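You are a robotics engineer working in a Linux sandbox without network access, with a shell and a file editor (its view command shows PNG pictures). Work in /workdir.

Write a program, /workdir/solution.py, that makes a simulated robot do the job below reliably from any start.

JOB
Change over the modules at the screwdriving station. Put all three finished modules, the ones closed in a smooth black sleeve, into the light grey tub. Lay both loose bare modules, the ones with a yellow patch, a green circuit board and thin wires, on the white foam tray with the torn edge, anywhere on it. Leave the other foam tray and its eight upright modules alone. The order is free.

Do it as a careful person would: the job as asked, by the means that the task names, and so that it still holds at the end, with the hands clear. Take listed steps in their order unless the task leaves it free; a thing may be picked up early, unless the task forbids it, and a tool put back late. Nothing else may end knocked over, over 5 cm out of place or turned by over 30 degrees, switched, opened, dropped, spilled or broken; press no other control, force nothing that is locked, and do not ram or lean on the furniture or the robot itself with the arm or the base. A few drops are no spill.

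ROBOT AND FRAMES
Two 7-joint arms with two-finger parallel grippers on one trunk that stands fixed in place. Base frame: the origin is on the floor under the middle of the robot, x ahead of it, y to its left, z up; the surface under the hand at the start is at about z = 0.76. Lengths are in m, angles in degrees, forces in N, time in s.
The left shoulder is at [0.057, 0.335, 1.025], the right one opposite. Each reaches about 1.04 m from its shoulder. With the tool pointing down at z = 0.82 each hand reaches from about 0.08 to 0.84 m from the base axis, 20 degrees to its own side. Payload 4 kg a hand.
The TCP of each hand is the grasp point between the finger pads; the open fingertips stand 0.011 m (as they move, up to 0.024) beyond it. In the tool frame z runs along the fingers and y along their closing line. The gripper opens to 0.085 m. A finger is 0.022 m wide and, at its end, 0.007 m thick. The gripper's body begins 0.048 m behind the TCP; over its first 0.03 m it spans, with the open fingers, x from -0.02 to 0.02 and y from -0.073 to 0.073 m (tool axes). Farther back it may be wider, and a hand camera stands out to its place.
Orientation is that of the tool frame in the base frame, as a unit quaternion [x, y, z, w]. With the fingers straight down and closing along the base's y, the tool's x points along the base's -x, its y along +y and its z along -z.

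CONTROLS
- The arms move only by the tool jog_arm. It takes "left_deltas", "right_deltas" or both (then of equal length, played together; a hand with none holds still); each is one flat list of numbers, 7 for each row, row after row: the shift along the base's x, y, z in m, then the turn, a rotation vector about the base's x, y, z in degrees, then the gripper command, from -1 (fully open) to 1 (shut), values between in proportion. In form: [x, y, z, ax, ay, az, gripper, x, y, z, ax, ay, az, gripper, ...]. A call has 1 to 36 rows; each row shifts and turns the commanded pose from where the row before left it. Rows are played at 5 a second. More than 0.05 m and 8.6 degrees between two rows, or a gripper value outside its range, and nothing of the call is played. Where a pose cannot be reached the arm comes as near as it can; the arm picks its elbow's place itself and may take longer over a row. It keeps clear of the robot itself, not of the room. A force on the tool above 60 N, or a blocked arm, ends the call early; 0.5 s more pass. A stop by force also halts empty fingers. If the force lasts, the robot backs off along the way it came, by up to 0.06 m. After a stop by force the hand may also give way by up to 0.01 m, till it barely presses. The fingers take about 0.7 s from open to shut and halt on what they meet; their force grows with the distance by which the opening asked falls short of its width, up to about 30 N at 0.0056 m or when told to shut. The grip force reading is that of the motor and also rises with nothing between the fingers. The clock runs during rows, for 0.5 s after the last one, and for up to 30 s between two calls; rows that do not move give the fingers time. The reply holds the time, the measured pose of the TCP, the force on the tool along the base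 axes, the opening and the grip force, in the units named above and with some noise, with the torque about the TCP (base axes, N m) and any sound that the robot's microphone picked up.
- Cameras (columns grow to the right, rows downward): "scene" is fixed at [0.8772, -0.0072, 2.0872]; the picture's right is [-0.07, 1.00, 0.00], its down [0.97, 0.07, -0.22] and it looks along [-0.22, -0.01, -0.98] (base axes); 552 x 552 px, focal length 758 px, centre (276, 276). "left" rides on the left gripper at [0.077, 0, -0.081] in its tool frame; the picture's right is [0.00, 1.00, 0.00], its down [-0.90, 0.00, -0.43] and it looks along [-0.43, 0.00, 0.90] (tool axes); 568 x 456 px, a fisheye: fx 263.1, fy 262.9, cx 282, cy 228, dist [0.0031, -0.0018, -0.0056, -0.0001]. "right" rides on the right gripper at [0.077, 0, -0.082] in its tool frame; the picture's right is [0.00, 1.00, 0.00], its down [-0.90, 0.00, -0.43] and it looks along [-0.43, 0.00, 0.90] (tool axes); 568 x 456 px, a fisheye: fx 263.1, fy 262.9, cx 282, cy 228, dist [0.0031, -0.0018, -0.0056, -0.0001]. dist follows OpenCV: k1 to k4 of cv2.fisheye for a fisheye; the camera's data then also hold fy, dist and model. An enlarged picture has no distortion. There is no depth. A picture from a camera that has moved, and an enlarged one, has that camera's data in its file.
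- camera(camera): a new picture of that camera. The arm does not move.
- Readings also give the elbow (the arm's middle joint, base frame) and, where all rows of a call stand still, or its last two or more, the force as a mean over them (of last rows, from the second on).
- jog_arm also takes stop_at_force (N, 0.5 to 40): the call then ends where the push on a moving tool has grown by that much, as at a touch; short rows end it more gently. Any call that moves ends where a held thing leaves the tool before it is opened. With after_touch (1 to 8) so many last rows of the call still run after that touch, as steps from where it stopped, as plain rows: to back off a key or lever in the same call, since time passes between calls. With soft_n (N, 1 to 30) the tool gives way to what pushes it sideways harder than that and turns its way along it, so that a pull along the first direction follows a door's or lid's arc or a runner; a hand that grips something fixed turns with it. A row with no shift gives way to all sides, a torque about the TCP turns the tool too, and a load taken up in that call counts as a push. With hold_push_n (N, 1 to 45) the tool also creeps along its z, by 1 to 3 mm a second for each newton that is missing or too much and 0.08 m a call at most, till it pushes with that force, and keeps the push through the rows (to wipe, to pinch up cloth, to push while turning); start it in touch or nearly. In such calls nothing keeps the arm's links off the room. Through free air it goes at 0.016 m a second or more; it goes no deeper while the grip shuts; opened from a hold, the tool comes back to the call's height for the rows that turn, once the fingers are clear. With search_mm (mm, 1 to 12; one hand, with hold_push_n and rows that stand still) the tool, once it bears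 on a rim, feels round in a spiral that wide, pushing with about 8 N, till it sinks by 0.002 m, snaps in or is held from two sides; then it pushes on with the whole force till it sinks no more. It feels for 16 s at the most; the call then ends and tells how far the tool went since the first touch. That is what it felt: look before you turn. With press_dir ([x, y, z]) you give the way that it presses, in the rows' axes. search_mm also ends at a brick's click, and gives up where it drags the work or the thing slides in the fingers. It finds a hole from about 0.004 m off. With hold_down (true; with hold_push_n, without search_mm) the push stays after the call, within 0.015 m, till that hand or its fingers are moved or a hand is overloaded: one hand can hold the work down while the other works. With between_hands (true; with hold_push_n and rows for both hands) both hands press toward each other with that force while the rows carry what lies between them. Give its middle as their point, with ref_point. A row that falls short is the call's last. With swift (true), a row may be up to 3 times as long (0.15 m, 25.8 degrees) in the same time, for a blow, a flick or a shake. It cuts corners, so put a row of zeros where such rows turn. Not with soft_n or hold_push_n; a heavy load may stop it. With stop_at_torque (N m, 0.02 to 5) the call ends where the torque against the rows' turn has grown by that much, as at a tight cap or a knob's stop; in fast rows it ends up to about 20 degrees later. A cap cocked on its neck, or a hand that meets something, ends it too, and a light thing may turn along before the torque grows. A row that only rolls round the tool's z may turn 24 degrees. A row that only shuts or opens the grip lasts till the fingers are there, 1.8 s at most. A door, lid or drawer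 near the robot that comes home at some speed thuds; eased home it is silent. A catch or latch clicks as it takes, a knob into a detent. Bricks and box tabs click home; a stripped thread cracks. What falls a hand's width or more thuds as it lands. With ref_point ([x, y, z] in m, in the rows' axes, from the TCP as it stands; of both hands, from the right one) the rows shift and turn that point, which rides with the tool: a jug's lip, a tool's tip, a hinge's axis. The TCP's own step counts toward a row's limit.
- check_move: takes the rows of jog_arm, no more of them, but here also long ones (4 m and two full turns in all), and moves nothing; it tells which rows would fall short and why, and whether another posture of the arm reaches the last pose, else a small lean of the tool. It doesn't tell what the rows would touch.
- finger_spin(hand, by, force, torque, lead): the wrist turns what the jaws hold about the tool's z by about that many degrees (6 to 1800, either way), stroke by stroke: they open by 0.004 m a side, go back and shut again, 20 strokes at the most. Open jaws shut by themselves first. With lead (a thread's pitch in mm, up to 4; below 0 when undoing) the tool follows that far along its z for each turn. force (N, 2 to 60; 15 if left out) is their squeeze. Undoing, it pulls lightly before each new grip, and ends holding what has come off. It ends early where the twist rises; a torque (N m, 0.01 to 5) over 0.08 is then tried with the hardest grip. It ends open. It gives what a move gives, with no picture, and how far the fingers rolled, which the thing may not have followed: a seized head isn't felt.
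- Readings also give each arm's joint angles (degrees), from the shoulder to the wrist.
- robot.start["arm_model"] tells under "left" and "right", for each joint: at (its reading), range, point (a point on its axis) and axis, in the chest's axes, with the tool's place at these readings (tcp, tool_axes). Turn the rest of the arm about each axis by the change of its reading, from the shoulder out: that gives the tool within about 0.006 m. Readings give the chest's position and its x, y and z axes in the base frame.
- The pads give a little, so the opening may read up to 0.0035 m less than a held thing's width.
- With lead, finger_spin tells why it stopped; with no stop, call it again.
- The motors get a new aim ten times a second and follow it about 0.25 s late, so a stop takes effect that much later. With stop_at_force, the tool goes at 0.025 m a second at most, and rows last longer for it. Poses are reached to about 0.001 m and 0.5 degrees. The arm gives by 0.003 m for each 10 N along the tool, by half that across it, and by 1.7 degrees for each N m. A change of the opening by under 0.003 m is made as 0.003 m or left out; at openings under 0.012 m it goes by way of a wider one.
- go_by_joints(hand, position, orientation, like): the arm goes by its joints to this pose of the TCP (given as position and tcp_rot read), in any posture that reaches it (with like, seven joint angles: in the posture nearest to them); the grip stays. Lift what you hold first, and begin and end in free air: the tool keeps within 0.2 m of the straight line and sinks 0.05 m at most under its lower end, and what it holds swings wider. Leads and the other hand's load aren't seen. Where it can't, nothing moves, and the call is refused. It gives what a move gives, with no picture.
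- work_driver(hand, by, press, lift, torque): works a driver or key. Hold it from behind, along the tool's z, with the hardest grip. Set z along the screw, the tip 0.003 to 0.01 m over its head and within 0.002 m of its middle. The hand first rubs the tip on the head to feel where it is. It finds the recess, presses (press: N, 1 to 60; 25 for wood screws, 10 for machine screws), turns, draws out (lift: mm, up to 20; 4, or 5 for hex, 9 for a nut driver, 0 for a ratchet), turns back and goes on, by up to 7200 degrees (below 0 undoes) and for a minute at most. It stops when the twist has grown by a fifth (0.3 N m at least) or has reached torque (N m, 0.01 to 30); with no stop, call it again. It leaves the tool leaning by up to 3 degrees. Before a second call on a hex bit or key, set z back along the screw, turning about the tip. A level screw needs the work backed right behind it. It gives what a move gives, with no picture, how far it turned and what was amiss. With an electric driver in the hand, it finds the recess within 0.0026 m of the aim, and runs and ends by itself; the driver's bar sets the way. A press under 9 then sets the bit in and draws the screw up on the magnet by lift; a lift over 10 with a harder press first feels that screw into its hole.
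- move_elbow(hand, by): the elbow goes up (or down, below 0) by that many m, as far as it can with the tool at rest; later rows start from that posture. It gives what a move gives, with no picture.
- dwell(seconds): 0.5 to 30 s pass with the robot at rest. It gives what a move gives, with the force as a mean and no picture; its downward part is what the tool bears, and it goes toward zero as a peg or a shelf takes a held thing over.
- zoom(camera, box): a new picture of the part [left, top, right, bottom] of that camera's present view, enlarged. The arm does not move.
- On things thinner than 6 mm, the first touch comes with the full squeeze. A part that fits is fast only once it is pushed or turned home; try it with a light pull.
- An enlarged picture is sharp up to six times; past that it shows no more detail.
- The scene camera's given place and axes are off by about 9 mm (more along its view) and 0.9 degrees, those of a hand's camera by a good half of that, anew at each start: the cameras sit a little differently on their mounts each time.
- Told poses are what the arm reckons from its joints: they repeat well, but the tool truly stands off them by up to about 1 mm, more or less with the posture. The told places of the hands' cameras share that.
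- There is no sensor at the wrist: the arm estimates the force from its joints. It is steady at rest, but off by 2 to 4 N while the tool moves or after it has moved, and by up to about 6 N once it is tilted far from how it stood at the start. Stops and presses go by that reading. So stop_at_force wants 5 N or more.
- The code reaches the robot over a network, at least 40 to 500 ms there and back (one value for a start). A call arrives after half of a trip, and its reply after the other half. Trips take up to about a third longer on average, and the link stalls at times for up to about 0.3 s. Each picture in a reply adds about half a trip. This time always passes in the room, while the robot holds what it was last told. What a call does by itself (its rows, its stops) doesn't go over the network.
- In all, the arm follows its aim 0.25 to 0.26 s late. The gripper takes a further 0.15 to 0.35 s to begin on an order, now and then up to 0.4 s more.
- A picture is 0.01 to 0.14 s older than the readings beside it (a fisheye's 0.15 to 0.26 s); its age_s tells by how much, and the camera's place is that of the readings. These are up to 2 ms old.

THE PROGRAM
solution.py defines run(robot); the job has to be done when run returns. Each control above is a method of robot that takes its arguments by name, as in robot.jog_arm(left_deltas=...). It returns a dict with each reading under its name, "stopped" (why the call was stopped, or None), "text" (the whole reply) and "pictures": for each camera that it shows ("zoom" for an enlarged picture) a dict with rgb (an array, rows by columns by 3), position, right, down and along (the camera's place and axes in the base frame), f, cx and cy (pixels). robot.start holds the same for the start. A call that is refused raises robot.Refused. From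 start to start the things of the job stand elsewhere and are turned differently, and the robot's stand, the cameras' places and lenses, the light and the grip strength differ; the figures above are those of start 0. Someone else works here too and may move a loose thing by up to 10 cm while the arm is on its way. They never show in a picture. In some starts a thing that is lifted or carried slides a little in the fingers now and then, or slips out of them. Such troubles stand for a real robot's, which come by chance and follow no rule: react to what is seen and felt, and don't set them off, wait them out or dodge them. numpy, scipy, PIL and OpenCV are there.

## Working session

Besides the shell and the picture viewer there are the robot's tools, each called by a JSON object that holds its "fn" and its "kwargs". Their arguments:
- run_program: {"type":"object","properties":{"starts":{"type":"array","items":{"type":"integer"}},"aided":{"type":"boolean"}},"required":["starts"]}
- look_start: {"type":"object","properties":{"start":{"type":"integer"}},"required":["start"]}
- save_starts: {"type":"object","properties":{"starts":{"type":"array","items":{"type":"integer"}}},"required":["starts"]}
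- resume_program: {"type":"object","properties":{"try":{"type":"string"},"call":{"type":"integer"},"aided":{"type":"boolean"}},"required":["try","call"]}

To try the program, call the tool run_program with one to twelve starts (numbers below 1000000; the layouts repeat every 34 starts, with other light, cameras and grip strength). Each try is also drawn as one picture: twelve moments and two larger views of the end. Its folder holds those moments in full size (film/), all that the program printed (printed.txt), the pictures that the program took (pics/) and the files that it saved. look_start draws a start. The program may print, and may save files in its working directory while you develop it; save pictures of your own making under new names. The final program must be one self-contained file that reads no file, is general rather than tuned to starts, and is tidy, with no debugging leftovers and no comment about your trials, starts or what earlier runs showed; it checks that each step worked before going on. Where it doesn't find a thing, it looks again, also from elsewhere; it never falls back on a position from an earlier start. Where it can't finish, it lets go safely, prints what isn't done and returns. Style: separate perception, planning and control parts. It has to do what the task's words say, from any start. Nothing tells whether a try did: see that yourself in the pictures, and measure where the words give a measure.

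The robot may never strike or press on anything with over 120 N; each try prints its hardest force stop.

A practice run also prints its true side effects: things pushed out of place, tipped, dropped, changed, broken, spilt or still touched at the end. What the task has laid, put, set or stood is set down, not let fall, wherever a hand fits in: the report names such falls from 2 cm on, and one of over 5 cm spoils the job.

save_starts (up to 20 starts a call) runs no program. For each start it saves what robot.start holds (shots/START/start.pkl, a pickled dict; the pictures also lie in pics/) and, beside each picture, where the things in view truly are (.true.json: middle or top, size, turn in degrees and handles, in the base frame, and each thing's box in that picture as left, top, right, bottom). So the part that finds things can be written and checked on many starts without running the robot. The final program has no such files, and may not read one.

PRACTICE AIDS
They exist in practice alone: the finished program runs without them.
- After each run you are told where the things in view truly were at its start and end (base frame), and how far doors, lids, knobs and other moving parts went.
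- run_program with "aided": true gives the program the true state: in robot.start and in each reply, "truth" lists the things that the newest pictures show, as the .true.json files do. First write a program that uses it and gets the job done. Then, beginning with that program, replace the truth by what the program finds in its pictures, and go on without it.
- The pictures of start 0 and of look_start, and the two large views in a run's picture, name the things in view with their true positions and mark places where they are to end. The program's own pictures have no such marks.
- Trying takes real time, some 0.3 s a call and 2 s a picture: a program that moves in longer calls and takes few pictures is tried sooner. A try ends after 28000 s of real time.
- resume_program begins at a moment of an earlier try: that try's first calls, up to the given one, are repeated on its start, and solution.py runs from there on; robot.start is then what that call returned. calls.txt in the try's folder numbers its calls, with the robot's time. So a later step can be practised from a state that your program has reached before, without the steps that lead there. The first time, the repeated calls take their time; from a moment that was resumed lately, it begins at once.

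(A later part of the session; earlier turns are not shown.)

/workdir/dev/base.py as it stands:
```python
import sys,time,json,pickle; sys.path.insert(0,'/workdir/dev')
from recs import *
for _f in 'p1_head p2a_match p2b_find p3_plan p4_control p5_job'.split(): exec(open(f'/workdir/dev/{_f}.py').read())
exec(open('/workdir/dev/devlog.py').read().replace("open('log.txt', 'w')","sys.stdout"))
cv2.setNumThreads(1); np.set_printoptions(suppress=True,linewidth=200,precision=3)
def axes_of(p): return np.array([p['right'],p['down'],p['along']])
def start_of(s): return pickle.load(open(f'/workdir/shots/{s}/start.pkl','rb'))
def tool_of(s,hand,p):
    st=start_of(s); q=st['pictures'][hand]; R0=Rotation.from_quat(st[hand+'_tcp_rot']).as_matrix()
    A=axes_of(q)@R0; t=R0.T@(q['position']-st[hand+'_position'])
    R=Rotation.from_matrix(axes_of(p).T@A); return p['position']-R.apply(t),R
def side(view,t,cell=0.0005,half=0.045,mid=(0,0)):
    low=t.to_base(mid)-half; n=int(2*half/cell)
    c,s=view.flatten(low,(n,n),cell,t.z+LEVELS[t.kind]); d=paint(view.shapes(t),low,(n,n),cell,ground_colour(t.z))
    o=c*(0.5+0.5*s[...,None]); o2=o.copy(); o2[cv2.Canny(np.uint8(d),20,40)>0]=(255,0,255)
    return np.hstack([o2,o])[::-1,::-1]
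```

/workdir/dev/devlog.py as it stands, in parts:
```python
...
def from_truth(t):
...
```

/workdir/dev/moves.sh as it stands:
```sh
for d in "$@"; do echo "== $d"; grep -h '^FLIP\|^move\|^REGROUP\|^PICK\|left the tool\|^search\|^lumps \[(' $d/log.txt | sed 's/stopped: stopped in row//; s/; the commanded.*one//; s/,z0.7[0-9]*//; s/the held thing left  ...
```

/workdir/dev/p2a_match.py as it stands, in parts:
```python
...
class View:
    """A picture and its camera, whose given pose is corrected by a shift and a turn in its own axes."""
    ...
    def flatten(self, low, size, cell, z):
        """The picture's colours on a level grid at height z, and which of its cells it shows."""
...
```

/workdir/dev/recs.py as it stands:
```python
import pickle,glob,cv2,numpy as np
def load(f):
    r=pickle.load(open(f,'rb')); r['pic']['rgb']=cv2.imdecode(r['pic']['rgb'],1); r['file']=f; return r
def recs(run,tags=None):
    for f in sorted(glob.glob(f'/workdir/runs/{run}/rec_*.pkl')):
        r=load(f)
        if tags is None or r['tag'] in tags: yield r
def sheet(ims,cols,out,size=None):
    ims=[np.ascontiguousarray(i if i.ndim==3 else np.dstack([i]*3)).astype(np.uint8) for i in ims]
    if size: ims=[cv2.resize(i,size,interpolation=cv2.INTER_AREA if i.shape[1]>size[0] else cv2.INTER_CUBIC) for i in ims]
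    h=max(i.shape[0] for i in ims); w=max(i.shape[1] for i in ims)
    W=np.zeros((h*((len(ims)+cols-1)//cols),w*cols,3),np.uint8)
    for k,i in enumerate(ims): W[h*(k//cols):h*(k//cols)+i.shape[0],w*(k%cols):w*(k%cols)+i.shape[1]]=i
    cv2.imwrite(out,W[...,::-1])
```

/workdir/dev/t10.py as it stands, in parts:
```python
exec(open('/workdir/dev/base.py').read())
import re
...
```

{"fn": "run_program", "kwargs": {"starts": [68,78,83,84,86,87,102,104,110,119], "aided": true}}

```text
start 68: the program ran to its end; ended at 387 s after 141 calls; force stops 0; side effects: none; picture: runs/026_start68/film.png
truly, at the start (base frame, m): finished module middle [0.859, -0.157, 0.783], turned -87.0 degrees; pass tub middle [0.816, 0.102, 0.777], turned -87.0 degrees; finished module middle [0.921, -0.11, 0.783], turned -87.0 degrees; sleeved module middle [0.638, -0.035, 0.769], turned 132.0 degrees; electronics module middle [0.629, 0.18, 0.769], turned 104.0 degrees; torn foam tray top [0.871, -0.122, 0.774], turned -91.0 degrees; electronics module middle [0.549, 0.035, 0.769], turned -154.0 degrees; screwdriver direction switch middle [0.64, -0.394, 0.8], slid to -0.004 (shut -0.004, open 0.004); screwdriver trigger middle [0.688, -0.356, 0.803], turned to -0.0 degrees (shut 0.0, open 3.0); clear screw tube middle [0.749, -0.348, 0.823]; auto-feed screwdriver middle [0.726, -0.303, 0.782], turned -137.0 degrees; separator door middle [0.863, -0.323, 0.974], turned to 0.0 degrees (shut 0.0, open 110.0); feeder power switch middle [0.835, -0.463, 1.075], turned to 24.0 degrees (shut -24.0, open 24.0)
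truly, at the end (base frame, m): finished module middle [0.798, 0.078, 0.773], turned -87.0 degrees; pass tub middle [0.816, 0.103, 0.777], turned -88.0 degrees; finished module middle [0.836, 0.081, 0.773], turned -88.0 degrees; sleeved module middle [0.811, 0.141, 0.773], turned 179.0 degrees; electronics module middle [0.868, -0.091, 0.781], turned -1.0 degrees; torn foam tray top [0.872, -0.122, 0.774], turned -91.0 degrees; electronics module middle [0.869, -0.153, 0.783], turned -180.0 degrees; screwdriver trigger middle [0.688, -0.356, 0.803], turned to -0.0 degrees (shut 0.0, open 3.0); auto-feed screwdriver middle [0.726, -0.303, 0.782], turned -137.0 degrees
truly, parts that move: screwdriver direction switch slides from -4 (shut) to 4 (open) mm: -4 at the start, -4 to -4 on the way, -4 at the end; screwdriver trigger turns from 0 (shut) to 3 (open) degrees: -0 at the start, -0 to -0 on the way, -0 at the end; separator door turns from 0 (shut) to 110 (open) degrees: 0 at the start, 0 to 0 on the way, 0 at the end; feeder power switch turns from -24 (shut) to 24 (open) degrees: 24 at the start, 24 to 24 on the way, 24 at the end; manual feed button slides from 0 (shut) to 2 (open) mm: -0 at the start, -0 to -0 on the way, -0 at the end; change bit button slides from 0 (shut) to 2 (open) mm: -0 at the start, -0 to -0 on the way, -0 at the end
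The bare module slipped out of the right hand; looking for it.
Done: three modules in the tub, two on the tray.
cpu 151

start 78: the program ran to its end; ended at 362 s after 128 calls; force stops 0; side effects: none; picture: runs/026_start78/film.png
truly, at the start (base frame, m): finished module middle [0.85, -0.174, 0.783], turned -93.0 degrees; pass tub middle [0.834, 0.088, 0.777], turned -93.0 degrees; finished module middle [0.917, -0.134, 0.783], turned -93.0 degrees; sleeved module middle [0.712, -0.073, 0.769], turned -17.0 degrees; electronics module middle [0.567, 0.114, 0.769], turned -37.0 degrees; torn foam tray top [0.866, -0.141, 0.774], turned -97.0 degrees; electronics module middle [0.579, -0.038, 0.769], turned -50.0 degrees; screwdriver direction switch middle [0.608, -0.388, 0.8], slid to -0.004 (shut -0.004, open 0.004); screwdriver trigger middle [0.659, -0.355, 0.803], turned to -0.0 degrees (shut 0.0, open 3.0); clear screw tube middle [0.72, -0.353, 0.823]; auto-feed screwdriver middle [0.703, -0.306, 0.782], turned -143.0 degrees; separator door middle [0.837, -0.341, 0.974], turned to 0.0 degrees (shut 0.0, open 110.0); screwdriver hose bundle middle [0.73, -0.47, 0.767]; tape strip middle [0.774, 0.018, 0.76], turned -94.0 degrees
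truly, at the end (base frame, m): finished module middle [0.815, 0.067, 0.773], turned -91.0 degrees; pass tub middle [0.833, 0.09, 0.777], turned -94.0 degrees; finished module middle [0.853, 0.065, 0.773], turned -91.0 degrees; sleeved module middle [0.839, 0.126, 0.773], turned -6.0 degrees; electronics module middle [0.859, -0.171, 0.783], turned -7.0 degrees; torn foam tray top [0.866, -0.141, 0.774], turned -97.0 degrees; electronics module middle [0.867, -0.111, 0.781], turned -6.0 degrees; screwdriver direction switch middle [0.608, -0.388, 0.8], slid to -0.004 (shut -0.004, open 0.004); screwdriver trigger middle [0.659, -0.355, 0.803], turned to -0.0 degrees (shut 0.0, open 3.0); auto-feed screwdriver middle [0.703, -0.306, 0.782], turned -143.0 degrees; clear screw tube middle [0.72, -0.353, 0.823]
truly, parts that move: screwdriver direction switch slides from -4 (shut) to 4 (open) mm: -4 at the start, -4 to -4 on the way, -4 at the end; screwdriver trigger turns from 0 (shut) to 3 (open) degrees: -0 at the start, -0 to -0 on the way, -0 at the end; separator door turns from 0 (shut) to 110 (open) degrees: 0 at the start, 0 to 0 on the way, 0 at the end; manual feed button slides from 0 (shut) to 2 (open) mm: -0 at the start, -0 to -0 on the way, -0 at the end; change bit button slides from 0 (shut) to 2 (open) mm: -0 at the start, -0 to -0 on the way, -0 at the end
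Done: three modules in the tub, two on the tray.
cpu 132

start 83: the program ran to its end; ended at 330 s after 120 calls; force stops 0; side effects: none; picture: runs/026_start83/film.png
truly, at the start (base frame, m): finished module middle [0.83, -0.124, 0.783], turned -88.0 degrees; pass tub middle [0.788, 0.135, 0.777], turned -88.0 degrees; finished module middle [0.892, -0.078, 0.783], turned -88.0 degrees; sleeved module middle [0.596, -0.07, 0.769], turned -72.0 degrees; electronics module middle [0.524, 0.016, 0.769], turned -176.0 degrees; torn foam tray top [0.842, -0.09, 0.774], turned -91.0 degrees; electronics module middle [0.704, -0.039, 0.769], turned -155.0 degrees; screwdriver direction switch middle [0.609, -0.361, 0.8], slid to -0.004 (shut -0.004, open 0.004); tape strip middle [0.735, 0.06, 0.76], turned -88.0 degrees; screwdriver trigger middle [0.657, -0.322, 0.803], turned to -0.0 degrees (shut 0.0, open 3.0); auto-feed screwdriver middle [0.696, -0.27, 0.782], turned -138.0 degrees; clear screw tube middle [0.718, -0.315, 0.823]; separator door middle [0.832, -0.291, 0.974], turned to 0.0 degrees (shut 0.0, open 110.0)
truly, at the end (base frame, m): finished module middle [0.771, 0.111, 0.773], turned -88.0 degrees; pass tub middle [0.788, 0.136, 0.777], turned -88.0 degrees; finished module middle [0.81, 0.112, 0.773], turned -87.0 degrees; sleeved module middle [0.789, 0.174, 0.773], turned 1.0 degrees; electronics module middle [0.841, -0.059, 0.783], turned 178.0 degrees; torn foam tray top [0.841, -0.09, 0.774], turned -91.0 degrees; electronics module middle [0.839, -0.121, 0.783], turned 179.0 degrees; screwdriver direction switch middle [0.609, -0.361, 0.8], slid to -0.004 (shut -0.004, open 0.004); screwdriver trigger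 middle [0.657, -0.322, 0.803], turned to -0.0 degrees (shut 0.0, open 3.0); auto-feed screwdriver middle [0.696, -0.27, 0.782], turned -138.0 degrees; clear screw tube middle [0.718, -0.315, 0.823]
truly, parts that move: screwdriver direction switch slides from -4 (shut) to 4 (open) mm: -4 at the start, -4 to -4 on the way, -4 at the end; screwdriver trigger turns from 0 (shut) to 3 (open) degrees: -0 at the start, -0 to -0 on the way, -0 at the end; separator door turns from 0 (shut) to 110 (open) degrees: 0 at the start, 0 to 0 on the way, 0 at the end; manual feed button slides from 0 (shut) to 2 (open) mm: -0 at the start, -0 to -0 on the way, -0 at the end; change bit button slides from 0 (shut) to 2 (open) mm: -0 at the start, -0 to -0 on the way, -0 at the end
Done: three modules in the tub, two on the tray.
cpu 133

start 84: the program ran to its end; ended at 622 s after 226 calls; force stops 0; side effects: none; picture: runs/026_start84/film.png
truly, at the start (base frame, m): finished module middle [0.82, -0.176, 0.783], turned -93.0 degrees; pass tub middle [0.803, 0.086, 0.777], turned -93.0 degrees; finished module middle [0.887, -0.135, 0.783], turned -93.0 degrees; sleeved module middle [0.622, -0.145, 0.769], turned -63.0 degrees; electronics module middle [0.534, 0.027, 0.769], turned 44.0 degrees; torn foam tray top [0.836, -0.142, 0.774], turned -96.0 degrees; electronics module middle [0.684, -0.062, 0.769], turned 176.0 degrees; screwdriver direction switch middle [0.579, -0.391, 0.8], slid to -0.004 (shut -0.004, open 0.004); screwdriver trigger middle [0.63, -0.357, 0.803], turned to -0.0 degrees (shut 0.0, open 3.0); clear screw tube middle [0.691, -0.355, 0.823]; auto-feed screwdriver middle [0.674, -0.308, 0.782], turned -143.0 degrees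; separator door middle [0.808, -0.342, 0.974], turned to 0.0 degrees (shut 0.0, open 110.0); vibration dial middle [0.796, -0.409, 1.068], turned to -0.0 degrees (shut -110.0, open 110.0); feeder power switch middle [0.767, -0.478, 1.075], turned to 24.0 degrees (shut -24.0, open 24.0); screwdriver hose bundle middle [0.702, -0.472, 0.767]; counter reset button middle [0.835, -0.468, 1.062], slid to -0.0 (shut 0.0, open 0.002)
truly, at the end (base frame, m): finished module middle [0.822, 0.062, 0.773], turned -92.0 degrees; pass tub middle [0.803, 0.087, 0.777], turned -93.0 degrees; finished module middle [0.783, 0.064, 0.773], turned -93.0 degrees; sleeved module middle [0.81, 0.125, 0.773], turned -6.0 degrees; electronics module middle [0.836, -0.111, 0.781], turned -6.0 degrees; torn foam tray top [0.836, -0.142, 0.774], turned -96.0 degrees; electronics module middle [0.831, -0.173, 0.783], turned 175.0 degrees; screwdriver direction switch middle [0.579, -0.391, 0.8], slid to -0.004 (shut -0.004, open 0.004); screwdriver trigger middle [0.63, -0.357, 0.803], turned to -0.0 degrees (shut 0.0, open 3.0); auto-feed screwdriver middle [0.674, -0.308, 0.782], turned -143.0 degrees; clear screw tube middle [0.691, -0.355, 0.823]
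truly, parts that move: screwdriver direction switch slides from -4 (shut) to 4 (open) mm: -4 at the start, -4 to -4 on the way, -4 at the end; screwdriver trigger turns from 0 (shut) to 3 (open) degrees: -0 at the start, -0 to -0 on the way, -0 at the end; separator door turns from 0 (shut) to 110 (open) degrees: 0 at the start, 0 to 0 on the way, 0 at the end; vibration dial turns from -110 (shut) to 110 (open) degrees: -0 at the start, -0 to -0 on the way, -0 at the end; feeder power switch turns from -24 (shut) to 24 (open) degrees: 24 at the start, 24 to 24 on the way, 24 at the end; counter reset button slides from 0 (shut) to 2 (open) mm: -0 at the start, -0 to -0 on the way, -0 at the end; manual feed button slides from 0 (shut) to 2 (open) mm: -0 at the start, -0 to -0 on the way, -0 at the end; change bit button slides from 0 (shut) to 2 (open) mm: -0 at the start, -0 to -0 on the way, -0 at the end
The bare module slipped out of the right hand; looking for it.
Done: three modules in the tub, two on the tray.
cpu 239

start 86: the program ran to its end; ended at 356 s after 120 calls; force stops 0; side effects: none; picture: runs/026_start86/film.png
truly, at the start (base frame, m): finished module middle [0.826, -0.251, 0.783], turned -94.0 degrees; pass tub middle [0.812, 0.011, 0.777], turned -94.0 degrees; finished module middle [0.893, -0.211, 0.783], turned -94.0 degrees; sleeved module middle [0.71, -0.181, 0.769], turned 125.0 degrees; electronics module middle [0.519, -0.048, 0.769], turned -168.0 degrees; torn foam tray top [0.842, -0.218, 0.774], turned -97.0 degrees; electronics module middle [0.614, -0.133, 0.769], turned -135.0 degrees; screwdriver direction switch middle [0.582, -0.462, 0.8], slid to -0.004 (shut -0.004, open 0.004); screwdriver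 trigger middle [0.633, -0.429, 0.803], turned to -0.0 degrees (shut 0.0, open 3.0); auto-feed screwdriver middle [0.677, -0.381, 0.782], turned -144.0 degrees; clear screw tube middle [0.694, -0.429, 0.823]; separator door middle [0.811, -0.417, 0.974], turned to 0.0 degrees (shut 0.0, open 110.0); tape strip middle [0.751, -0.058, 0.76], turned -94.0 degrees; screwdriver hose bundle middle [0.703, -0.545, 0.767]
truly, at the end (base frame, m): finished module middle [0.793, -0.009, 0.773], turned -94.0 degrees; pass tub middle [0.812, 0.012, 0.777], turned -94.0 degrees; finished module middle [0.831, -0.012, 0.773], turned -94.0 degrees; sleeved module middle [0.813, 0.051, 0.773], turned 172.0 degrees; electronics module middle [0.838, -0.248, 0.783], turned 173.0 degrees; torn foam tray top [0.842, -0.218, 0.774], turned -97.0 degrees; electronics module middle [0.845, -0.188, 0.783], turned 174.0 degrees; screwdriver direction switch middle [0.582, -0.462, 0.8], slid to -0.004 (shut -0.004, open 0.004); screwdriver trigger middle [0.633, -0.429, 0.803], turned to -0.0 degrees (shut 0.0, open 3.0); auto-feed screwdriver middle [0.677, -0.381, 0.782], turned -144.0 degrees; clear screw tube middle [0.694, -0.429, 0.823]
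truly, parts that move: screwdriver direction switch slides from -4 (shut) to 4 (open) mm: -4 at the start, -4 to -4 on the way, -4 at the end; screwdriver trigger turns from 0 (shut) to 3 (open) degrees: -0 at the start, -0 to -0 on the way, -0 at the end; separator door turns from 0 (shut) to 110 (open) degrees: 0 at the start, 0 to 0 on the way, 0 at the end; manual feed button slides from 0 (shut) to 2 (open) mm: -0 at the start, -0 to -0 on the way, -0 at the end; change bit button slides from 0 (shut) to 2 (open) mm: -0 at the start, -0 to -0 on the way, -0 at the end
Done: three modules in the tub, two on the tray.
cpu 144

start 87: the program ran to its end; ended at 428 s after 139 calls; force stops 0; side effects: crumb tipped; crumb tipped; picture: runs/026_start87/film.png
truly, at the start (base frame, m): finished module middle [0.811, -0.226, 0.783], turned -96.0 degrees; pass tub middle [0.806, 0.036, 0.777], turned -96.0 degrees; finished module middle [0.879, -0.189, 0.783], turned -96.0 degrees; sleeved module middle [0.623, -0.127, 0.769], turned -64.0 degrees; electronics module middle [0.698, 0.084, 0.769], turned -84.0 degrees; torn foam tray top [0.828, -0.194, 0.774], turned -99.0 degrees; electronics module middle [0.55, -0.061, 0.769], turned -21.0 degrees; screwdriver trigger middle [0.612, -0.398, 0.803], turned to -0.0 degrees (shut 0.0, open 3.0); screwdriver direction switch middle [0.559, -0.429, 0.8], slid to -0.004 (shut -0.004, open 0.004); clear screw tube middle [0.673, -0.399, 0.823]; auto-feed screwdriver middle [0.658, -0.351, 0.782], turned -146.0 degrees; separator door middle [0.79, -0.392, 0.974], turned to 0.0 degrees (shut 0.0, open 110.0); vibration dial middle [0.775, -0.458, 1.068], turned to -0.0 degrees (shut -110.0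, open 110.0); counter reset button middle [0.811, -0.52, 1.062], slid to -0.0 (shut 0.0, open 0.002); screwdriver hose bundle middle [0.677, -0.516, 0.767]; tape strip middle [0.743, -0.031, 0.76], turned -96.0 degrees
truly, at the end (base frame, m): finished module middle [0.789, 0.019, 0.773], turned -92.0 degrees; pass tub middle [0.806, 0.037, 0.777], turned -96.0 degrees; finished module middle [0.824, 0.011, 0.773], turned -95.0 degrees; sleeved module middle [0.815, 0.074, 0.773], turned -10.0 degrees; electronics module middle [0.822, -0.226, 0.783], turned 169.0 degrees; torn foam tray top [0.828, -0.196, 0.774], turned -101.0 degrees; electronics module middle [0.832, -0.166, 0.783], turned -11.0 degrees; screwdriver direction switch middle [0.559, -0.429, 0.8], slid to -0.004 (shut -0.004, open 0.004); screwdriver trigger middle [0.612, -0.398, 0.803], turned to -0.0 degrees (shut 0.0, open 3.0); auto-feed screwdriver middle [0.658, -0.351, 0.782], turned -146.0 degrees; clear screw tube middle [0.673, -0.399, 0.823]; screwdriver hose bundle middle [0.677, -0.516, 0.767]
truly, parts that move: screwdriver trigger turns from 0 (shut) to 3 (open) degrees: -0 at the start, -0 to -0 on the way, -0 at the end; screwdriver direction switch slides from -4 (shut) to 4 (open) mm: -4 at the start, -4 to -4 on the way, -4 at the end; separator door turns from 0 (shut) to 110 (open) degrees: 0 at the start, 0 to 0 on the way, 0 at the end; vibration dial turns from -110 (shut) to 110 (open) degrees: -0 at the start, -0 to -0 on the way, -0 at the end; counter reset button slides from 0 (shut) to 2 (open) mm: -0 at the start, -0 to -0 on the way, -0 at the end; manual feed button slides from 0 (shut) to 2 (open) mm: -0 at the start, -0 to -0 on the way, -0 at the end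; change bit button slides from 0 (shut) to 2 (open) mm: -0 at the start, -0 to -0 on the way, -0 at the end
The sleeved module slipped out of the right hand; looking for it.
Done: three modules in the tub, two on the tray.
cpu 161

start 102: the program ran to its end; ended at 358 s after 127 calls; force stops 0; side effects: none; picture: runs/026_start102/film.png
truly, at the start (base frame, m): finished module middle [0.859, -0.157, 0.783], turned -87.0 degrees; pass tub middle [0.816, 0.102, 0.777], turned -87.0 degrees; finished module middle [0.921, -0.11, 0.783], turned -87.0 degrees; sleeved module middle [0.638, -0.035, 0.769], turned 132.0 degrees; electronics module middle [0.629, 0.18, 0.769], turned 104.0 degrees; torn foam tray top [0.871, -0.122, 0.774], turned -91.0 degrees; electronics module middle [0.549, 0.035, 0.769], turned -154.0 degrees; screwdriver direction switch middle [0.64, -0.394, 0.8], slid to -0.004 (shut -0.004, open 0.004); screwdriver trigger middle [0.688, -0.356, 0.803], turned to -0.0 degrees (shut 0.0, open 3.0); auto-feed screwdriver middle [0.726, -0.303, 0.782], turned -137.0 degrees; clear screw tube middle [0.749, -0.348, 0.823]; separator door middle [0.863, -0.323, 0.974], turned to 0.0 degrees (shut 0.0, open 110.0); vibration dial middle [0.858, -0.391, 1.068], turned to -0.0 degrees (shut -110.0, open 110.0); screwdriver hose bundle middle [0.77, -0.463, 0.767]
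truly, at the end (base frame, m): finished module middle [0.8, 0.082, 0.773], turned -88.0 degrees; pass tub middle [0.815, 0.105, 0.777], turned -88.0 degrees; finished module middle [0.838, 0.084, 0.773], turned -88.0 degrees; sleeved module middle [0.809, 0.141, 0.773], turned -179.0 degrees; electronics module middle [0.868, -0.091, 0.781], turned -1.0 degrees; torn foam tray top [0.871, -0.122, 0.774], turned -91.0 degrees; electronics module middle [0.87, -0.153, 0.783], turned -179.0 degrees; screwdriver direction switch middle [0.64, -0.394, 0.8], slid to -0.004 (shut -0.004, open 0.004); screwdriver trigger middle [0.688, -0.356, 0.803], turned to -0.0 degrees (shut 0.0, open 3.0); auto-feed screwdriver middle [0.726, -0.303, 0.782], turned -137.0 degrees
truly, parts that move: screwdriver direction switch slides from -4 (shut) to 4 (open) mm: -4 at the start, -4 to -4 on the way, -4 at the end; screwdriver trigger turns from 0 (shut) to 3 (open) degrees: -0 at the start, -0 to -0 on the way, -0 at the end; separator door turns from 0 (shut) to 110 (open) degrees: 0 at the start, 0 to 0 on the way, 0 at the end; vibration dial turns from -110 (shut) to 110 (open) degrees: -0 at the start, -0 to -0 on the way, -0 at the end; manual feed button slides from 0 (shut) to 2 (open) mm: -0 at the start, -0 to -0 on the way, -0 at the end; change bit button slides from 0 (shut) to 2 (open) mm: -0 at the start, -0 to -0 on the way, -0 at the end
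Done: three modules in the tub, two on the tray.
cpu 131

start 104: the program ran to its end; ended at 367 s after 134 calls; force stops 0; side effects: none; picture: runs/026_start104/film.png
truly, at the start (base frame, m): finished module middle [0.775, -0.133, 0.783], turned -91.0 degrees; pass tub middle [0.75, 0.129, 0.777], turned -91.0 degrees; finished module middle [0.84, -0.09, 0.783], turned -91.0 degrees; sleeved module middle [0.491, -0.066, 0.769], turned 154.0 degrees; electronics module middle [0.491, 0.099, 0.769], turned 77.0 degrees; torn foam tray top [0.789, -0.099, 0.774], turned -95.0 degrees; electronics module middle [0.593, 0.048, 0.769], turned -176.0 degrees; tape strip middle [0.692, 0.057, 0.76], turned -92.0 degrees; screwdriver trigger middle [0.59, -0.319, 0.803], turned to -0.0 degrees (shut 0.0, open 3.0); screwdriver direction switch middle [0.54, -0.355, 0.8], slid to -0.004 (shut -0.004, open 0.004); separator door middle [0.767, -0.299, 0.974], turned to 0.0 degrees (shut 0.0, open 110.0); vibration dial middle [0.757, -0.367, 1.068], turned to -0.0 degrees (shut -110.0, open 110.0); clear screw tube middle [0.651, -0.316, 0.823]; auto-feed screwdriver middle [0.632, -0.269, 0.782], turned -141.0 degrees; torn foam tray middle [0.784, -0.1, 0.767], turned -95.0 degrees
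truly, at the end (base frame, m): finished module middle [0.73, 0.105, 0.773], turned -87.0 degrees; pass tub middle [0.75, 0.129, 0.777], turned -92.0 degrees; finished module middle [0.771, 0.107, 0.773], turned -86.0 degrees; sleeved module middle [0.752, 0.167, 0.773], turned 173.0 degrees; electronics module middle [0.789, -0.068, 0.783], turned -4.0 degrees; torn foam tray top [0.789, -0.099, 0.774], turned -95.0 degrees; electronics module middle [0.786, -0.129, 0.783], turned 176.0 degrees; screwdriver direction switch middle [0.54, -0.355, 0.8], slid to -0.004 (shut -0.004, open 0.004); screwdriver trigger middle [0.59, -0.319, 0.803], turned to -0.0 degrees (shut 0.0, open 3.0); auto-feed screwdriver middle [0.632, -0.269, 0.782], turned -141.0 degrees; clear screw tube middle [0.651, -0.316, 0.823]; screwdriver hose bundle middle [0.664, -0.432, 0.767]
truly, parts that move: screwdriver trigger turns from 0 (shut) to 3 (open) degrees: -0 at the start, -0 to -0 on the way, -0 at the end; screwdriver direction switch slides from -4 (shut) to 4 (open) mm: -4 at the start, -4 to -4 on the way, -4 at the end; separator door turns from 0 (shut) to 110 (open) degrees: 0 at the start, 0 to 0 on the way, 0 at the end; vibration dial turns from -110 (shut) to 110 (open) degrees: -0 at the start, -0 to -0 on the way, -0 at the end; manual feed button slides from 0 (shut) to 2 (open) mm: -0 at the start, -0 to -0 on the way, -0 at the end; change bit button slides from 0 (shut) to 2 (open) mm: -0 at the start, -0 to -0 on the way, -0 at the end
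Done: three modules in the tub, two on the tray.
cpu 150

start 110: the program ran to its end; ended at 340 s after 122 calls; force stops 0; side effects: none; picture: runs/026_start110/film.png
truly, at the start (base frame, m): finished module middle [0.767, -0.119, 0.783], turned -88.0 degrees; pass tub middle [0.726, 0.141, 0.777], turned -88.0 degrees; finished module middle [0.83, -0.072, 0.783], turned -88.0 degrees; sleeved module middle [0.634, -0.019, 0.769], turned -117.0 degrees; electronics module middle [0.433, 0.181, 0.769], turned -161.0 degrees; torn foam tray top [0.78, -0.084, 0.774], turned -91.0 degrees; electronics module middle [0.615, 0.134, 0.769], turned 41.0 degrees; screwdriver trigger middle [0.595, -0.316, 0.803], turned to -0.0 degrees (shut 0.0, open 3.0); separator door middle [0.77, -0.285, 0.974], turned to 0.0 degrees (shut 0.0, open 110.0); clear screw tube middle [0.655, -0.309, 0.823]; screwdriver direction switch middle [0.547, -0.354, 0.8], slid to -0.004 (shut -0.004, open 0.004); vibration dial middle [0.764, -0.353, 1.068], turned to -0.0 degrees (shut -110.0, open 110.0); auto-feed screwdriver middle [0.633, -0.264, 0.782], turned -138.0 degrees; counter reset button middle [0.809, -0.409, 1.062], slid to -0.0 (shut 0.0, open 0.002); screwdriver hose bundle middle [0.676, -0.424, 0.767]; torn foam tray middle [0.774, -0.085, 0.767], turned -91.0 degrees
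truly, at the end (base frame, m): finished module middle [0.71, 0.118, 0.773], turned -87.0 degrees; pass tub middle [0.726, 0.141, 0.777], turned -88.0 degrees; finished module middle [0.749, 0.12, 0.773], turned -87.0 degrees; sleeved module middle [0.724, 0.18, 0.773], turned 178.0 degrees; electronics module middle [0.779, -0.115, 0.783], turned 180.0 degrees; torn foam tray top [0.78, -0.084, 0.774], turned -91.0 degrees; electronics module middle [0.778, -0.053, 0.781], turned -1.0 degrees; screwdriver direction switch middle [0.547, -0.354, 0.8], slid to -0.004 (shut -0.004, open 0.004); screwdriver trigger middle [0.595, -0.316, 0.803], turned to -0.0 degrees (shut 0.0, open 3.0); auto-feed screwdriver middle [0.633, -0.264, 0.782], turned -138.0 degrees; clear screw tube middle [0.655, -0.309, 0.823]; screwdriver hose bundle middle [0.676, -0.424, 0.767]
truly, parts that move: screwdriver trigger turns from 0 (shut) to 3 (open) degrees: -0 at the start, -0 to -0 on the way, -0 at the end; separator door turns from 0 (shut) to 110 (open) degrees: 0 at the start, 0 to 0 on the way, 0 at the end; screwdriver direction switch slides from -4 (shut) to 4 (open) mm: -4 at the start, -4 to -4 on the way, -4 at the end; vibration dial turns from -110 (shut) to 110 (open) degrees: -0 at the start, -0 to -0 on the way, -0 at the end; counter reset button slides from 0 (shut) to 2 (open) mm: -0 at the start, -0 to -0 on the way, -0 at the end; manual feed button slides from 0 (shut) to 2 (open) mm: -0 at the start, -0 to -0 on the way, -0 at the end; change bit button slides from 0 (shut) to 2 (open) mm: -0 at the start, -0 to -0 on the way, -0 at the end
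Done: three modules in the tub, two on the tray.
cpu 136

start 119: the program ran to its end; ended at 358 s after 126 calls; force stops 0; side effects: none; picture: runs/026_start119/film.png
truly, at the start (base frame, m): finished module middle [0.771, -0.156, 0.783], turned -93.0 degrees; pass tub middle [0.753, 0.106, 0.777], turned -93.0 degrees; finished module middle [0.837, -0.115, 0.783], turned -93.0 degrees; sleeved module middle [0.638, -0.058, 0.769], turned 31.0 degrees; electronics module middle [0.595, 0.068, 0.769], turned 160.0 degrees; torn foam tray top [0.786, -0.123, 0.774], turned -96.0 degrees; electronics module middle [0.428, 0.027, 0.769], turned 145.0 degrees; screwdriver direction switch middle [0.53, -0.371, 0.8], slid to -0.004 (shut -0.004, open 0.004); screwdriver trigger middle [0.581, -0.337, 0.803], turned to -0.0 degrees (shut 0.0, open 3.0); clear screw tube middle [0.642, -0.336, 0.823]; vibration dial middle [0.747, -0.389, 1.068], turned to -0.0 degrees (shut -110.0, open 110.0); separator door middle [0.758, -0.322, 0.974], turned to 0.0 degrees (shut 0.0, open 110.0); feeder power switch middle [0.717, -0.458, 1.075], turned to 24.0 degrees (shut -24.0, open 24.0); auto-feed screwdriver middle [0.624, -0.288, 0.782], turned -143.0 degrees; screwdriver hose bundle middle [0.652, -0.452, 0.767]; screw feeder middle [0.85, -0.44, 0.91], turned -176.0 degrees
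truly, at the end (base frame, m): finished module middle [0.734, 0.084, 0.773], turned -92.0 degrees; pass tub middle [0.753, 0.107, 0.777], turned -93.0 degrees; finished module middle [0.773, 0.083, 0.773], turned -93.0 degrees; sleeved module middle [0.76, 0.145, 0.773], turned -7.0 degrees; electronics module middle [0.789, -0.093, 0.783], turned 174.0 degrees; torn foam tray top [0.786, -0.123, 0.774], turned -96.0 degrees; electronics module middle [0.781, -0.153, 0.783], turned 175.0 degrees; screwdriver direction switch middle [0.53, -0.371, 0.8], slid to -0.004 (shut -0.004, open 0.004); screwdriver trigger middle [0.581, -0.337, 0.803], turned to -0.0 degrees (shut 0.0, open 3.0); auto-feed screwdriver middle [0.624, -0.288, 0.782], turned -143.0 degrees; clear screw tube middle [0.642, -0.336, 0.823]; screwdriver hose bundle middle [0.652, -0.452, 0.767]
truly, parts that move: screwdriver direction switch slides from -4 (shut) to 4 (open) mm: -4 at the start, -4 to -4 on the way, -4 at the end; screwdriver trigger turns from 0 (shut) to 3 (open) degrees: -0 at the start, -0 to -0 on the way, -0 at the end; vibration dial turns from -110 (shut) to 110 (open) degrees: -0 at the start, -0 to -0 on the way, -0 at the end; separator door turns from 0 (shut) to 110 (open) degrees: 0 at the start, 0 to 0 on the way, 0 at the end; feeder power switch turns from -24 (shut) to 24 (open) degrees: 24 at the start, 24 to 24 on the way, 24 at the end; manual feed button slides from 0 (shut) to 2 (open) mm: -0 at the start, -0 to -0 on the way, -0 at the end; change bit button slides from 0 (shut) to 2 (open) mm: -0 at the start, -0 to -0 on the way, -0 at the end
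Done: three modules in the tub, two on the tray.
cpu 154
```

```bash
cd /workdir && bash dev/moves.sh runs/026_start{84,87}; grep -rhi -o '"name": "[^"]*crumb[^}]*' shots/*/pics/*.true.json | head -3; cat > /tmp/t.py <<'E'
exec(open('/workdir/dev/base.py').read())
last=None; ims=[]; names=set()
for r in recs('026_start87'):
    if not r['truth']: continue
    names|={x['name'] for x in r['truth']}
    T=from_truth(r['truth']); tr=[t for t in T if t.kind=='tray']
    if tr and repr(tr)!=last: print(r['file'][-7:-4],r['args']['camera'],r['rep']['time_s'],tr,[t for t in T if t.kind=='sleeved']); last=repr(tr)
print(names)
E
python /tmp/t.py
```

```text
== runs/026_start84
sleeved(0.6220,-0.1412,-62.2,L0.47) left l24 h-62 layout 0.3|sleeved(0.7117,-0.1615,-58.3,L0.61) left l27 h-58 layout 0.3|lumps [([0.805, 0.125], -49)]|sleeved(0.8223,-0.1696,-93.3,L0.52) right l30 h-3 tub floor 1.2|sleeved(0.7994,0.0692,-61.0,L0.50) left l30 h29 layout 4.2|sleeved(0.8881,-0.1281,-92.5,L0.37) right l33 h-2 layout 1.7|bare(0.5198,0.0116,45.4,L0.38) right l24 h45 tray 0.1|bare(0.7068,-0.0627,176.0,L0.42) right l24 h-4 tray 0.2|    5 (right hand): SLIP|lumps [([0.738, -0.086], -173)]|bare(0.7378,-0.0862,-172.6,L0.00)* right l-21 h7 righting 1.5|bare(0.5776,-0.0531,60.8,L0.37)^ left l24 h-119 turning 3.2|bare(0.5461,0.0584,-59.6,L0.41) right l24 h120 tray 1.2|
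== runs/026_start87
sleeved(0.6228,-0.1237,-63.9,L0.67) left l24 h-64 layout 0.3|sleeved(0.8804,-0.1851,-95.3,L0.43) right l36 h-5 layout 1.6|sleeved(0.8116,-0.2224,-94.7,L0.55) right l30 h-5 layout 1.6|    10 (right hand): SLIP|sleeved(0.7716,-0.0980,-95.6,L0.43) left l36 h-6 layout 7.1|bare(0.5310,-0.0528,-21.8,L0.48) right l24 h-22 tray 0.6|bare(0.6985,0.1037,-82.2,L0.41) right l39 h98 tray 1.6|
000 left 20.2 [tray(0.8264,-0.1948,-9.0,z0.760,L0.00)] [sleeved(0.8114,-0.2222,-96.0,z0.774,L0.00), sleeved(0.8794,-0.1852,-96.0,z0.774,L0.00), sleeved(0.6213,-0.1236,-64.0,z0.760,L0.00)]
025 scene 230.8 [tray(0.8264,-0.1958,-9.0,z0.760,L0.00)] [sleeved(0.7703,-0.0982,-95.0,z0.760,L3.00), sleeved(0.8253,0.0148,-95.0,z0.764,L0.00), sleeved(0.8123,0.0747,-10.0,z0.764,L0.00)]
031 left 272.5 [tray(0.8263,-0.1977,-11.0,z0.760,L0.00)] [sleeved(0.7341,0.0288,-92.0,z0.799,L8.00), sleeved(0.8253,0.0148,-95.0,z0.764,L0.00), sleeved(0.8123,0.0747,-10.0,z0.764,L0.00)]
046 scene 413.0 [tray(0.8263,-0.1967,-11.0,z0.760,L0.00)] [sleeved(0.7891,0.0228,-92.0,z0.764,L0.00), sleeved(0.8243,0.0148,-95.0,z0.764,L0.00), sleeved(0.8113,0.0747,-10.0,z0.764,L0.00)]
{'cable tie offcut', 'tape strip', 'screwdriver hose bundle', 'clear screw tube', 'reject tub', 'finished module', 'sleeved module', 'screwdriver trigger', 'electronics module', 'manual feed button', 'change bit button', 'pass tub', 'separator door', 'torn foam tray', 'auto-feed screwdriver', 'screwdriver direction switch'}
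```

```bash
cd /workdir && cat > /tmp/t.py <<'E'
exec(open('/workdir/dev/base.py').read())
R=list(recs('026_start87'))
print([(r['file'][-7:-4],r['args']['camera'][0]) for r in R if r['tag']=='camera'])
ims=[]
for k in (3,30,41):
    r=R[k]; v=View(r['pic'],np.zeros(6)); c,s=v.flatten(np.array([0.66,-0.22]),(440,440),0.0005,0.762); ims.append(c[::-1,::-1])
sheet(ims,3,'/workdir/dev/o.png')
print([x for r in R[:31] for x in r['truth'] or [] if x['name']=='cable tie offcut'][:1])
E
python /tmp/t.py
```

```text
[('000', 'l'), ('001', 'l'), ('002', 'r'), ('003', 'r'), ('010', 'l'), ('011', 'l'), ('017', 'r'), ('018', 'r'), ('024', 'r'), ('030', 'l'), ('031', 'l'), ('037', 'r'), ('038', 'r'), ('044', 'r'), ('045', 'r')]
[{'name': 'cable tie offcut', 'centre': [1.021, -0.327, 0.761], 'size': [0.021, 0.003, 0.001], 'yaw': -22.0, 'tilt': 0, 'foot_top_z': [0.76, 0.761]}]
```

View /workdir/dev/o.png

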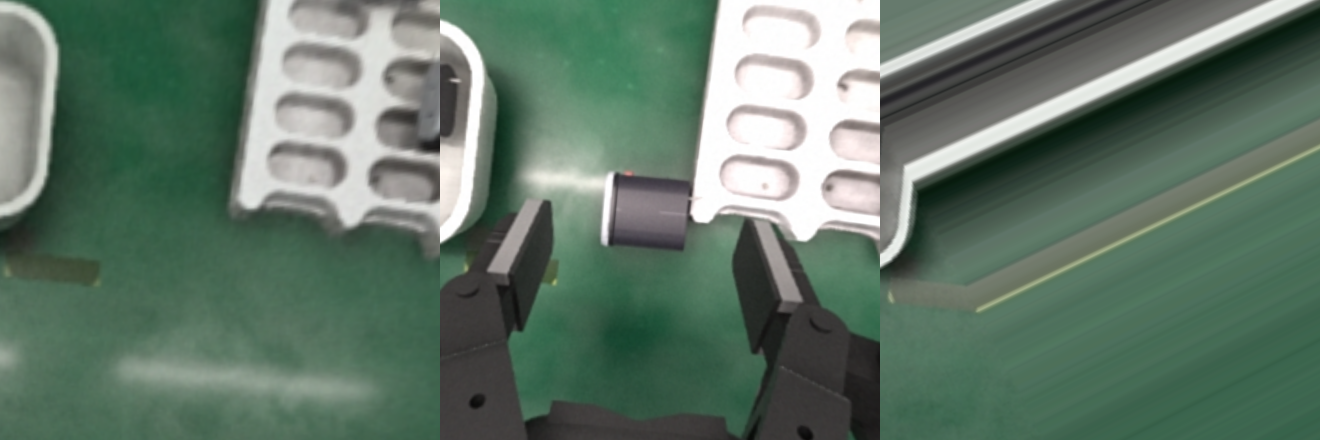

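```bash
cd /workdir && awk '$2>222 && $2<276' runs/026_start87/calls.txt | tr '\n' ';'; grep -A8 'layout 7.1' runs/026_start87/log.txt | cut -c1-150; printf 'def run(robot):\n    robot.dwell(seconds=0.5)\n' > solution.py
```

```text
73 222.7 s jog_arm;74 225.4 s jog_arm;75 230.8 s jog_arm;76 231.2 s zoom;77 233.6 s zoom;78 236.5 s zoom;79 239.2 s zoom;80 246.6 s zoom;81 258.1 s jog_arm;82 258.4 s camera;83 262.7 s jog_arm;84 265.5 s jog_arm;85 267.9 s jog_arm;86 269.9 s jog_arm;87 272.5 s jog_arm;88 272.8 s camera;move sleeved(0.7716,-0.0980,-95.6,z0.760,L0.43) left lean 36 heading -6 layout 7.1 t 230.8
  [30] left TRUTH [sleeved(0.7703,-0.0982,-95.0,z0.760,L3.00), tub(0.8060,0.0360,-96.0,z0.760,L0.00), sleeved(0.8253,0.0148,-95.0,z0.764,L0.00), sleev
found [sleeved(0.7701,-0.0976,-95.3,z0.760,L0.49)]
grip 0.04 0.039
  [31] left TRUTH [sleeved(0.7341,0.0288,-92.0,z0.799,L8.00), tub(0.8060,0.0360,-96.0,z0.760,L0.00), sleeved(0.8253,0.0148,-95.0,z0.764,L0.00), sleeve
held sleeved(0.7326,0.0276,-91.8,z0.805,L0.56)
found [sleeved(0.8247,0.0145,-95.6,z0.764,L0.55), sleeved(0.8124,0.0736,-11.1,z0.764,L0.37), sleeved(0.8247,0.0145,-95.7,z0.764,L0.55), sleeved(0.8124
spot layout sleeved(0.7879,0.0229,-95.8,z0.764,L0.00) 10.0992 slid 0.0021
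   stopped: stopped in row 13 (left hand): the force on the tool changed by as much as was asked; the commanded pose now lies on the row's line, as fa
```

{"fn": "resume_program", "kwargs": {"try": "026_start87", "call": 82}}

```text
start 87: the program ran to its end; ended at 260 s after 1 calls; force stops 0; side effects: none; picture: runs/027_start87/film.png
truly, at the start (base frame, m): finished module middle [0.811, -0.226, 0.783], turned -96.0 degrees; pass tub middle [0.806, 0.036, 0.777], turned -96.0 degrees; finished module middle [0.879, -0.189, 0.783], turned -96.0 degrees; sleeved module middle [0.623, -0.127, 0.769], turned -64.0 degrees; electronics module middle [0.698, 0.084, 0.769], turned -84.0 degrees; torn foam tray top [0.828, -0.194, 0.774], turned -99.0 degrees; electronics module middle [0.55, -0.061, 0.769], turned -21.0 degrees; screwdriver trigger middle [0.612, -0.398, 0.803], turned to -0.0 degrees (shut 0.0, open 3.0); screwdriver direction switch middle [0.559, -0.429, 0.8], slid to -0.004 (shut -0.004, open 0.004); clear screw tube middle [0.673, -0.399, 0.823]; auto-feed screwdriver middle [0.658, -0.351, 0.782], turned -146.0 degrees; separator door middle [0.79, -0.392, 0.974], turned to 0.0 degrees (shut 0.0, open 110.0); vibration dial middle [0.775, -0.458, 1.068], turned to -0.0 degrees (shut -110.0, open 110.0); counter reset button middle [0.811, -0.52, 1.062], slid to -0.0 (shut 0.0, open 0.002); screwdriver hose bundle middle [0.677, -0.516, 0.767]; tape strip middle [0.743, -0.031, 0.76], turned -96.0 degrees
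truly, at the end (base frame, m): finished module middle [0.77, -0.102, 0.77], turned -95.0 degrees; pass tub middle [0.806, 0.036, 0.777], turned -96.0 degrees; finished module middle [0.825, 0.011, 0.773], turned -95.0 degrees; sleeved module middle [0.816, 0.074, 0.773], turned -10.0 degrees; electronics module middle [0.698, 0.084, 0.769], turned -84.0 degrees; torn foam tray top [0.828, -0.195, 0.774], turned -99.0 degrees; electronics module middle [0.55, -0.061, 0.769], turned -21.0 degrees; tape strip middle [0.743, -0.031, 0.76], turned -96.0 degrees; torn foam tray middle [0.822, -0.195, 0.767], turned -99.0 degrees; auto-feed screwdriver middle [0.658, -0.351, 0.782], turned -146.0 degrees; screwdriver direction switch middle [0.559, -0.429, 0.8], slid to -0.004 (shut -0.004, open 0.004); clear screw tube middle [0.673, -0.399, 0.823]; separator door middle [0.79, -0.392, 0.974], turned to 0.0 degrees (shut 0.0, open 110.0); manual feed button middle [0.91, -0.387, 0.818], slid to -0.0 (shut 0.0, open 0.002); change bit button middle [0.908, -0.387, 0.792], slid to -0.0 (shut 0.0, open 0.002); screwdriver trigger middle [0.612, -0.398, 0.803], turned to -0.0 degrees (shut 0.0, open 3.0)
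truly, parts that move: screwdriver trigger turns from 0 (shut) to 3 (open) degrees: -0 at the start, -0 to -0 on the way, -0 at the end; screwdriver direction switch slides from -4 (shut) to 4 (open) mm: -4 at the start, -4 to -4 on the way, -4 at the end; separator door turns from 0 (shut) to 110 (open) degrees: 0 at the start, 0 to 0 on the way, 0 at the end; vibration dial turns from -110 (shut) to 110 (open) degrees: -0 at the start, -0 to -0 on the way, -0 at the end; counter reset button slides from 0 (shut) to 2 (open) mm: -0 at the start, -0 to -0 on the way, -0 at the end; manual feed button slides from 0 (shut) to 2 (open) mm: -0 at the start, -0 to -0 on the way, -0 at the end; change bit button slides from 0 (shut) to 2 (open) mm: -0 at the start, -0 to -0 on the way, -0 at the end
```

{"fn": "resume_program", "kwargs": {"try": "026_start87", "call": 87}}

```text
start 87: the program ran to its end; ended at 274 s after 1 calls; force stops 0; side effects: crumb tipped; crumb tipped; finished is still touched; picture: runs/028_start87/film.png
truly, at the start (base frame, m): finished module middle [0.811, -0.226, 0.783], turned -96.0 degrees; pass tub middle [0.806, 0.036, 0.777], turned -96.0 degrees; finished module middle [0.879, -0.189, 0.783], turned -96.0 degrees; sleeved module middle [0.623, -0.127, 0.769], turned -64.0 degrees; electronics module middle [0.698, 0.084, 0.769], turned -84.0 degrees; torn foam tray top [0.828, -0.194, 0.774], turned -99.0 degrees; electronics module middle [0.55, -0.061, 0.769], turned -21.0 degrees; screwdriver trigger middle [0.612, -0.398, 0.803], turned to -0.0 degrees (shut 0.0, open 3.0); screwdriver direction switch middle [0.559, -0.429, 0.8], slid to -0.004 (shut -0.004, open 0.004); clear screw tube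 middle [0.673, -0.399, 0.823]; auto-feed screwdriver middle [0.658, -0.351, 0.782], turned -146.0 degrees; separator door middle [0.79, -0.392, 0.974], turned to 0.0 degrees (shut 0.0, open 110.0); vibration dial middle [0.775, -0.458, 1.068], turned to -0.0 degrees (shut -110.0, open 110.0); counter reset button middle [0.811, -0.52, 1.062], slid to -0.0 (shut 0.0, open 0.002); screwdriver hose bundle middle [0.677, -0.516, 0.767]; tape strip middle [0.743, -0.031, 0.76], turned -96.0 degrees
truly, at the end (base frame, m): finished module middle [0.734, 0.025, 0.811], turned -92.0 degrees; pass tub middle [0.806, 0.036, 0.777], turned -96.0 degrees; finished module middle [0.825, 0.011, 0.773], turned -95.0 degrees; sleeved module middle [0.816, 0.074, 0.773], turned -10.0 degrees; electronics module middle [0.698, 0.084, 0.769], turned -84.0 degrees; torn foam tray top [0.828, -0.197, 0.774], turned -101.0 degrees; electronics module middle [0.55, -0.061, 0.769], turned -21.0 degrees; tape strip middle [0.743, -0.031, 0.76], turned -96.0 degrees; torn foam tray middle [0.822, -0.196, 0.767], turned -101.0 degrees; screwdriver direction switch middle [0.559, -0.429, 0.8], slid to -0.004 (shut -0.004, open 0.004); screwdriver trigger middle [0.612, -0.398, 0.803], turned to -0.0 degrees (shut 0.0, open 3.0); auto-feed screwdriver middle [0.658, -0.351, 0.782], turned -146.0 degrees; clear screw tube middle [0.673, -0.399, 0.823]; screwdriver hose bundle middle [0.677, -0.516, 0.767]; separator door middle [0.79, -0.392, 0.974], turned to 0.0 degrees (shut 0.0, open 110.0)
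truly, parts that move: screwdriver trigger turns from 0 (shut) to 3 (open) degrees: -0 at the start, -0 to -0 on the way, -0 at the end; screwdriver direction switch slides from -4 (shut) to 4 (open) mm: -4 at the start, -4 to -4 on the way, -4 at the end; separator door turns from 0 (shut) to 110 (open) degrees: 0 at the start, 0 to 0 on the way, 0 at the end; vibration dial turns from -110 (shut) to 110 (open) degrees: -0 at the start, -0 to -0 on the way, -0 at the end; counter reset button slides from 0 (shut) to 2 (open) mm: -0 at the start, -0 to -0 on the way, -0 at the end; manual feed button slides from 0 (shut) to 2 (open) mm: -0 at the start, -0 to -0 on the way, -0 at the end; change bit button slides from 0 (shut) to 2 (open) mm: -0 at the start, -0 to -0 on the way, -0 at the end
```

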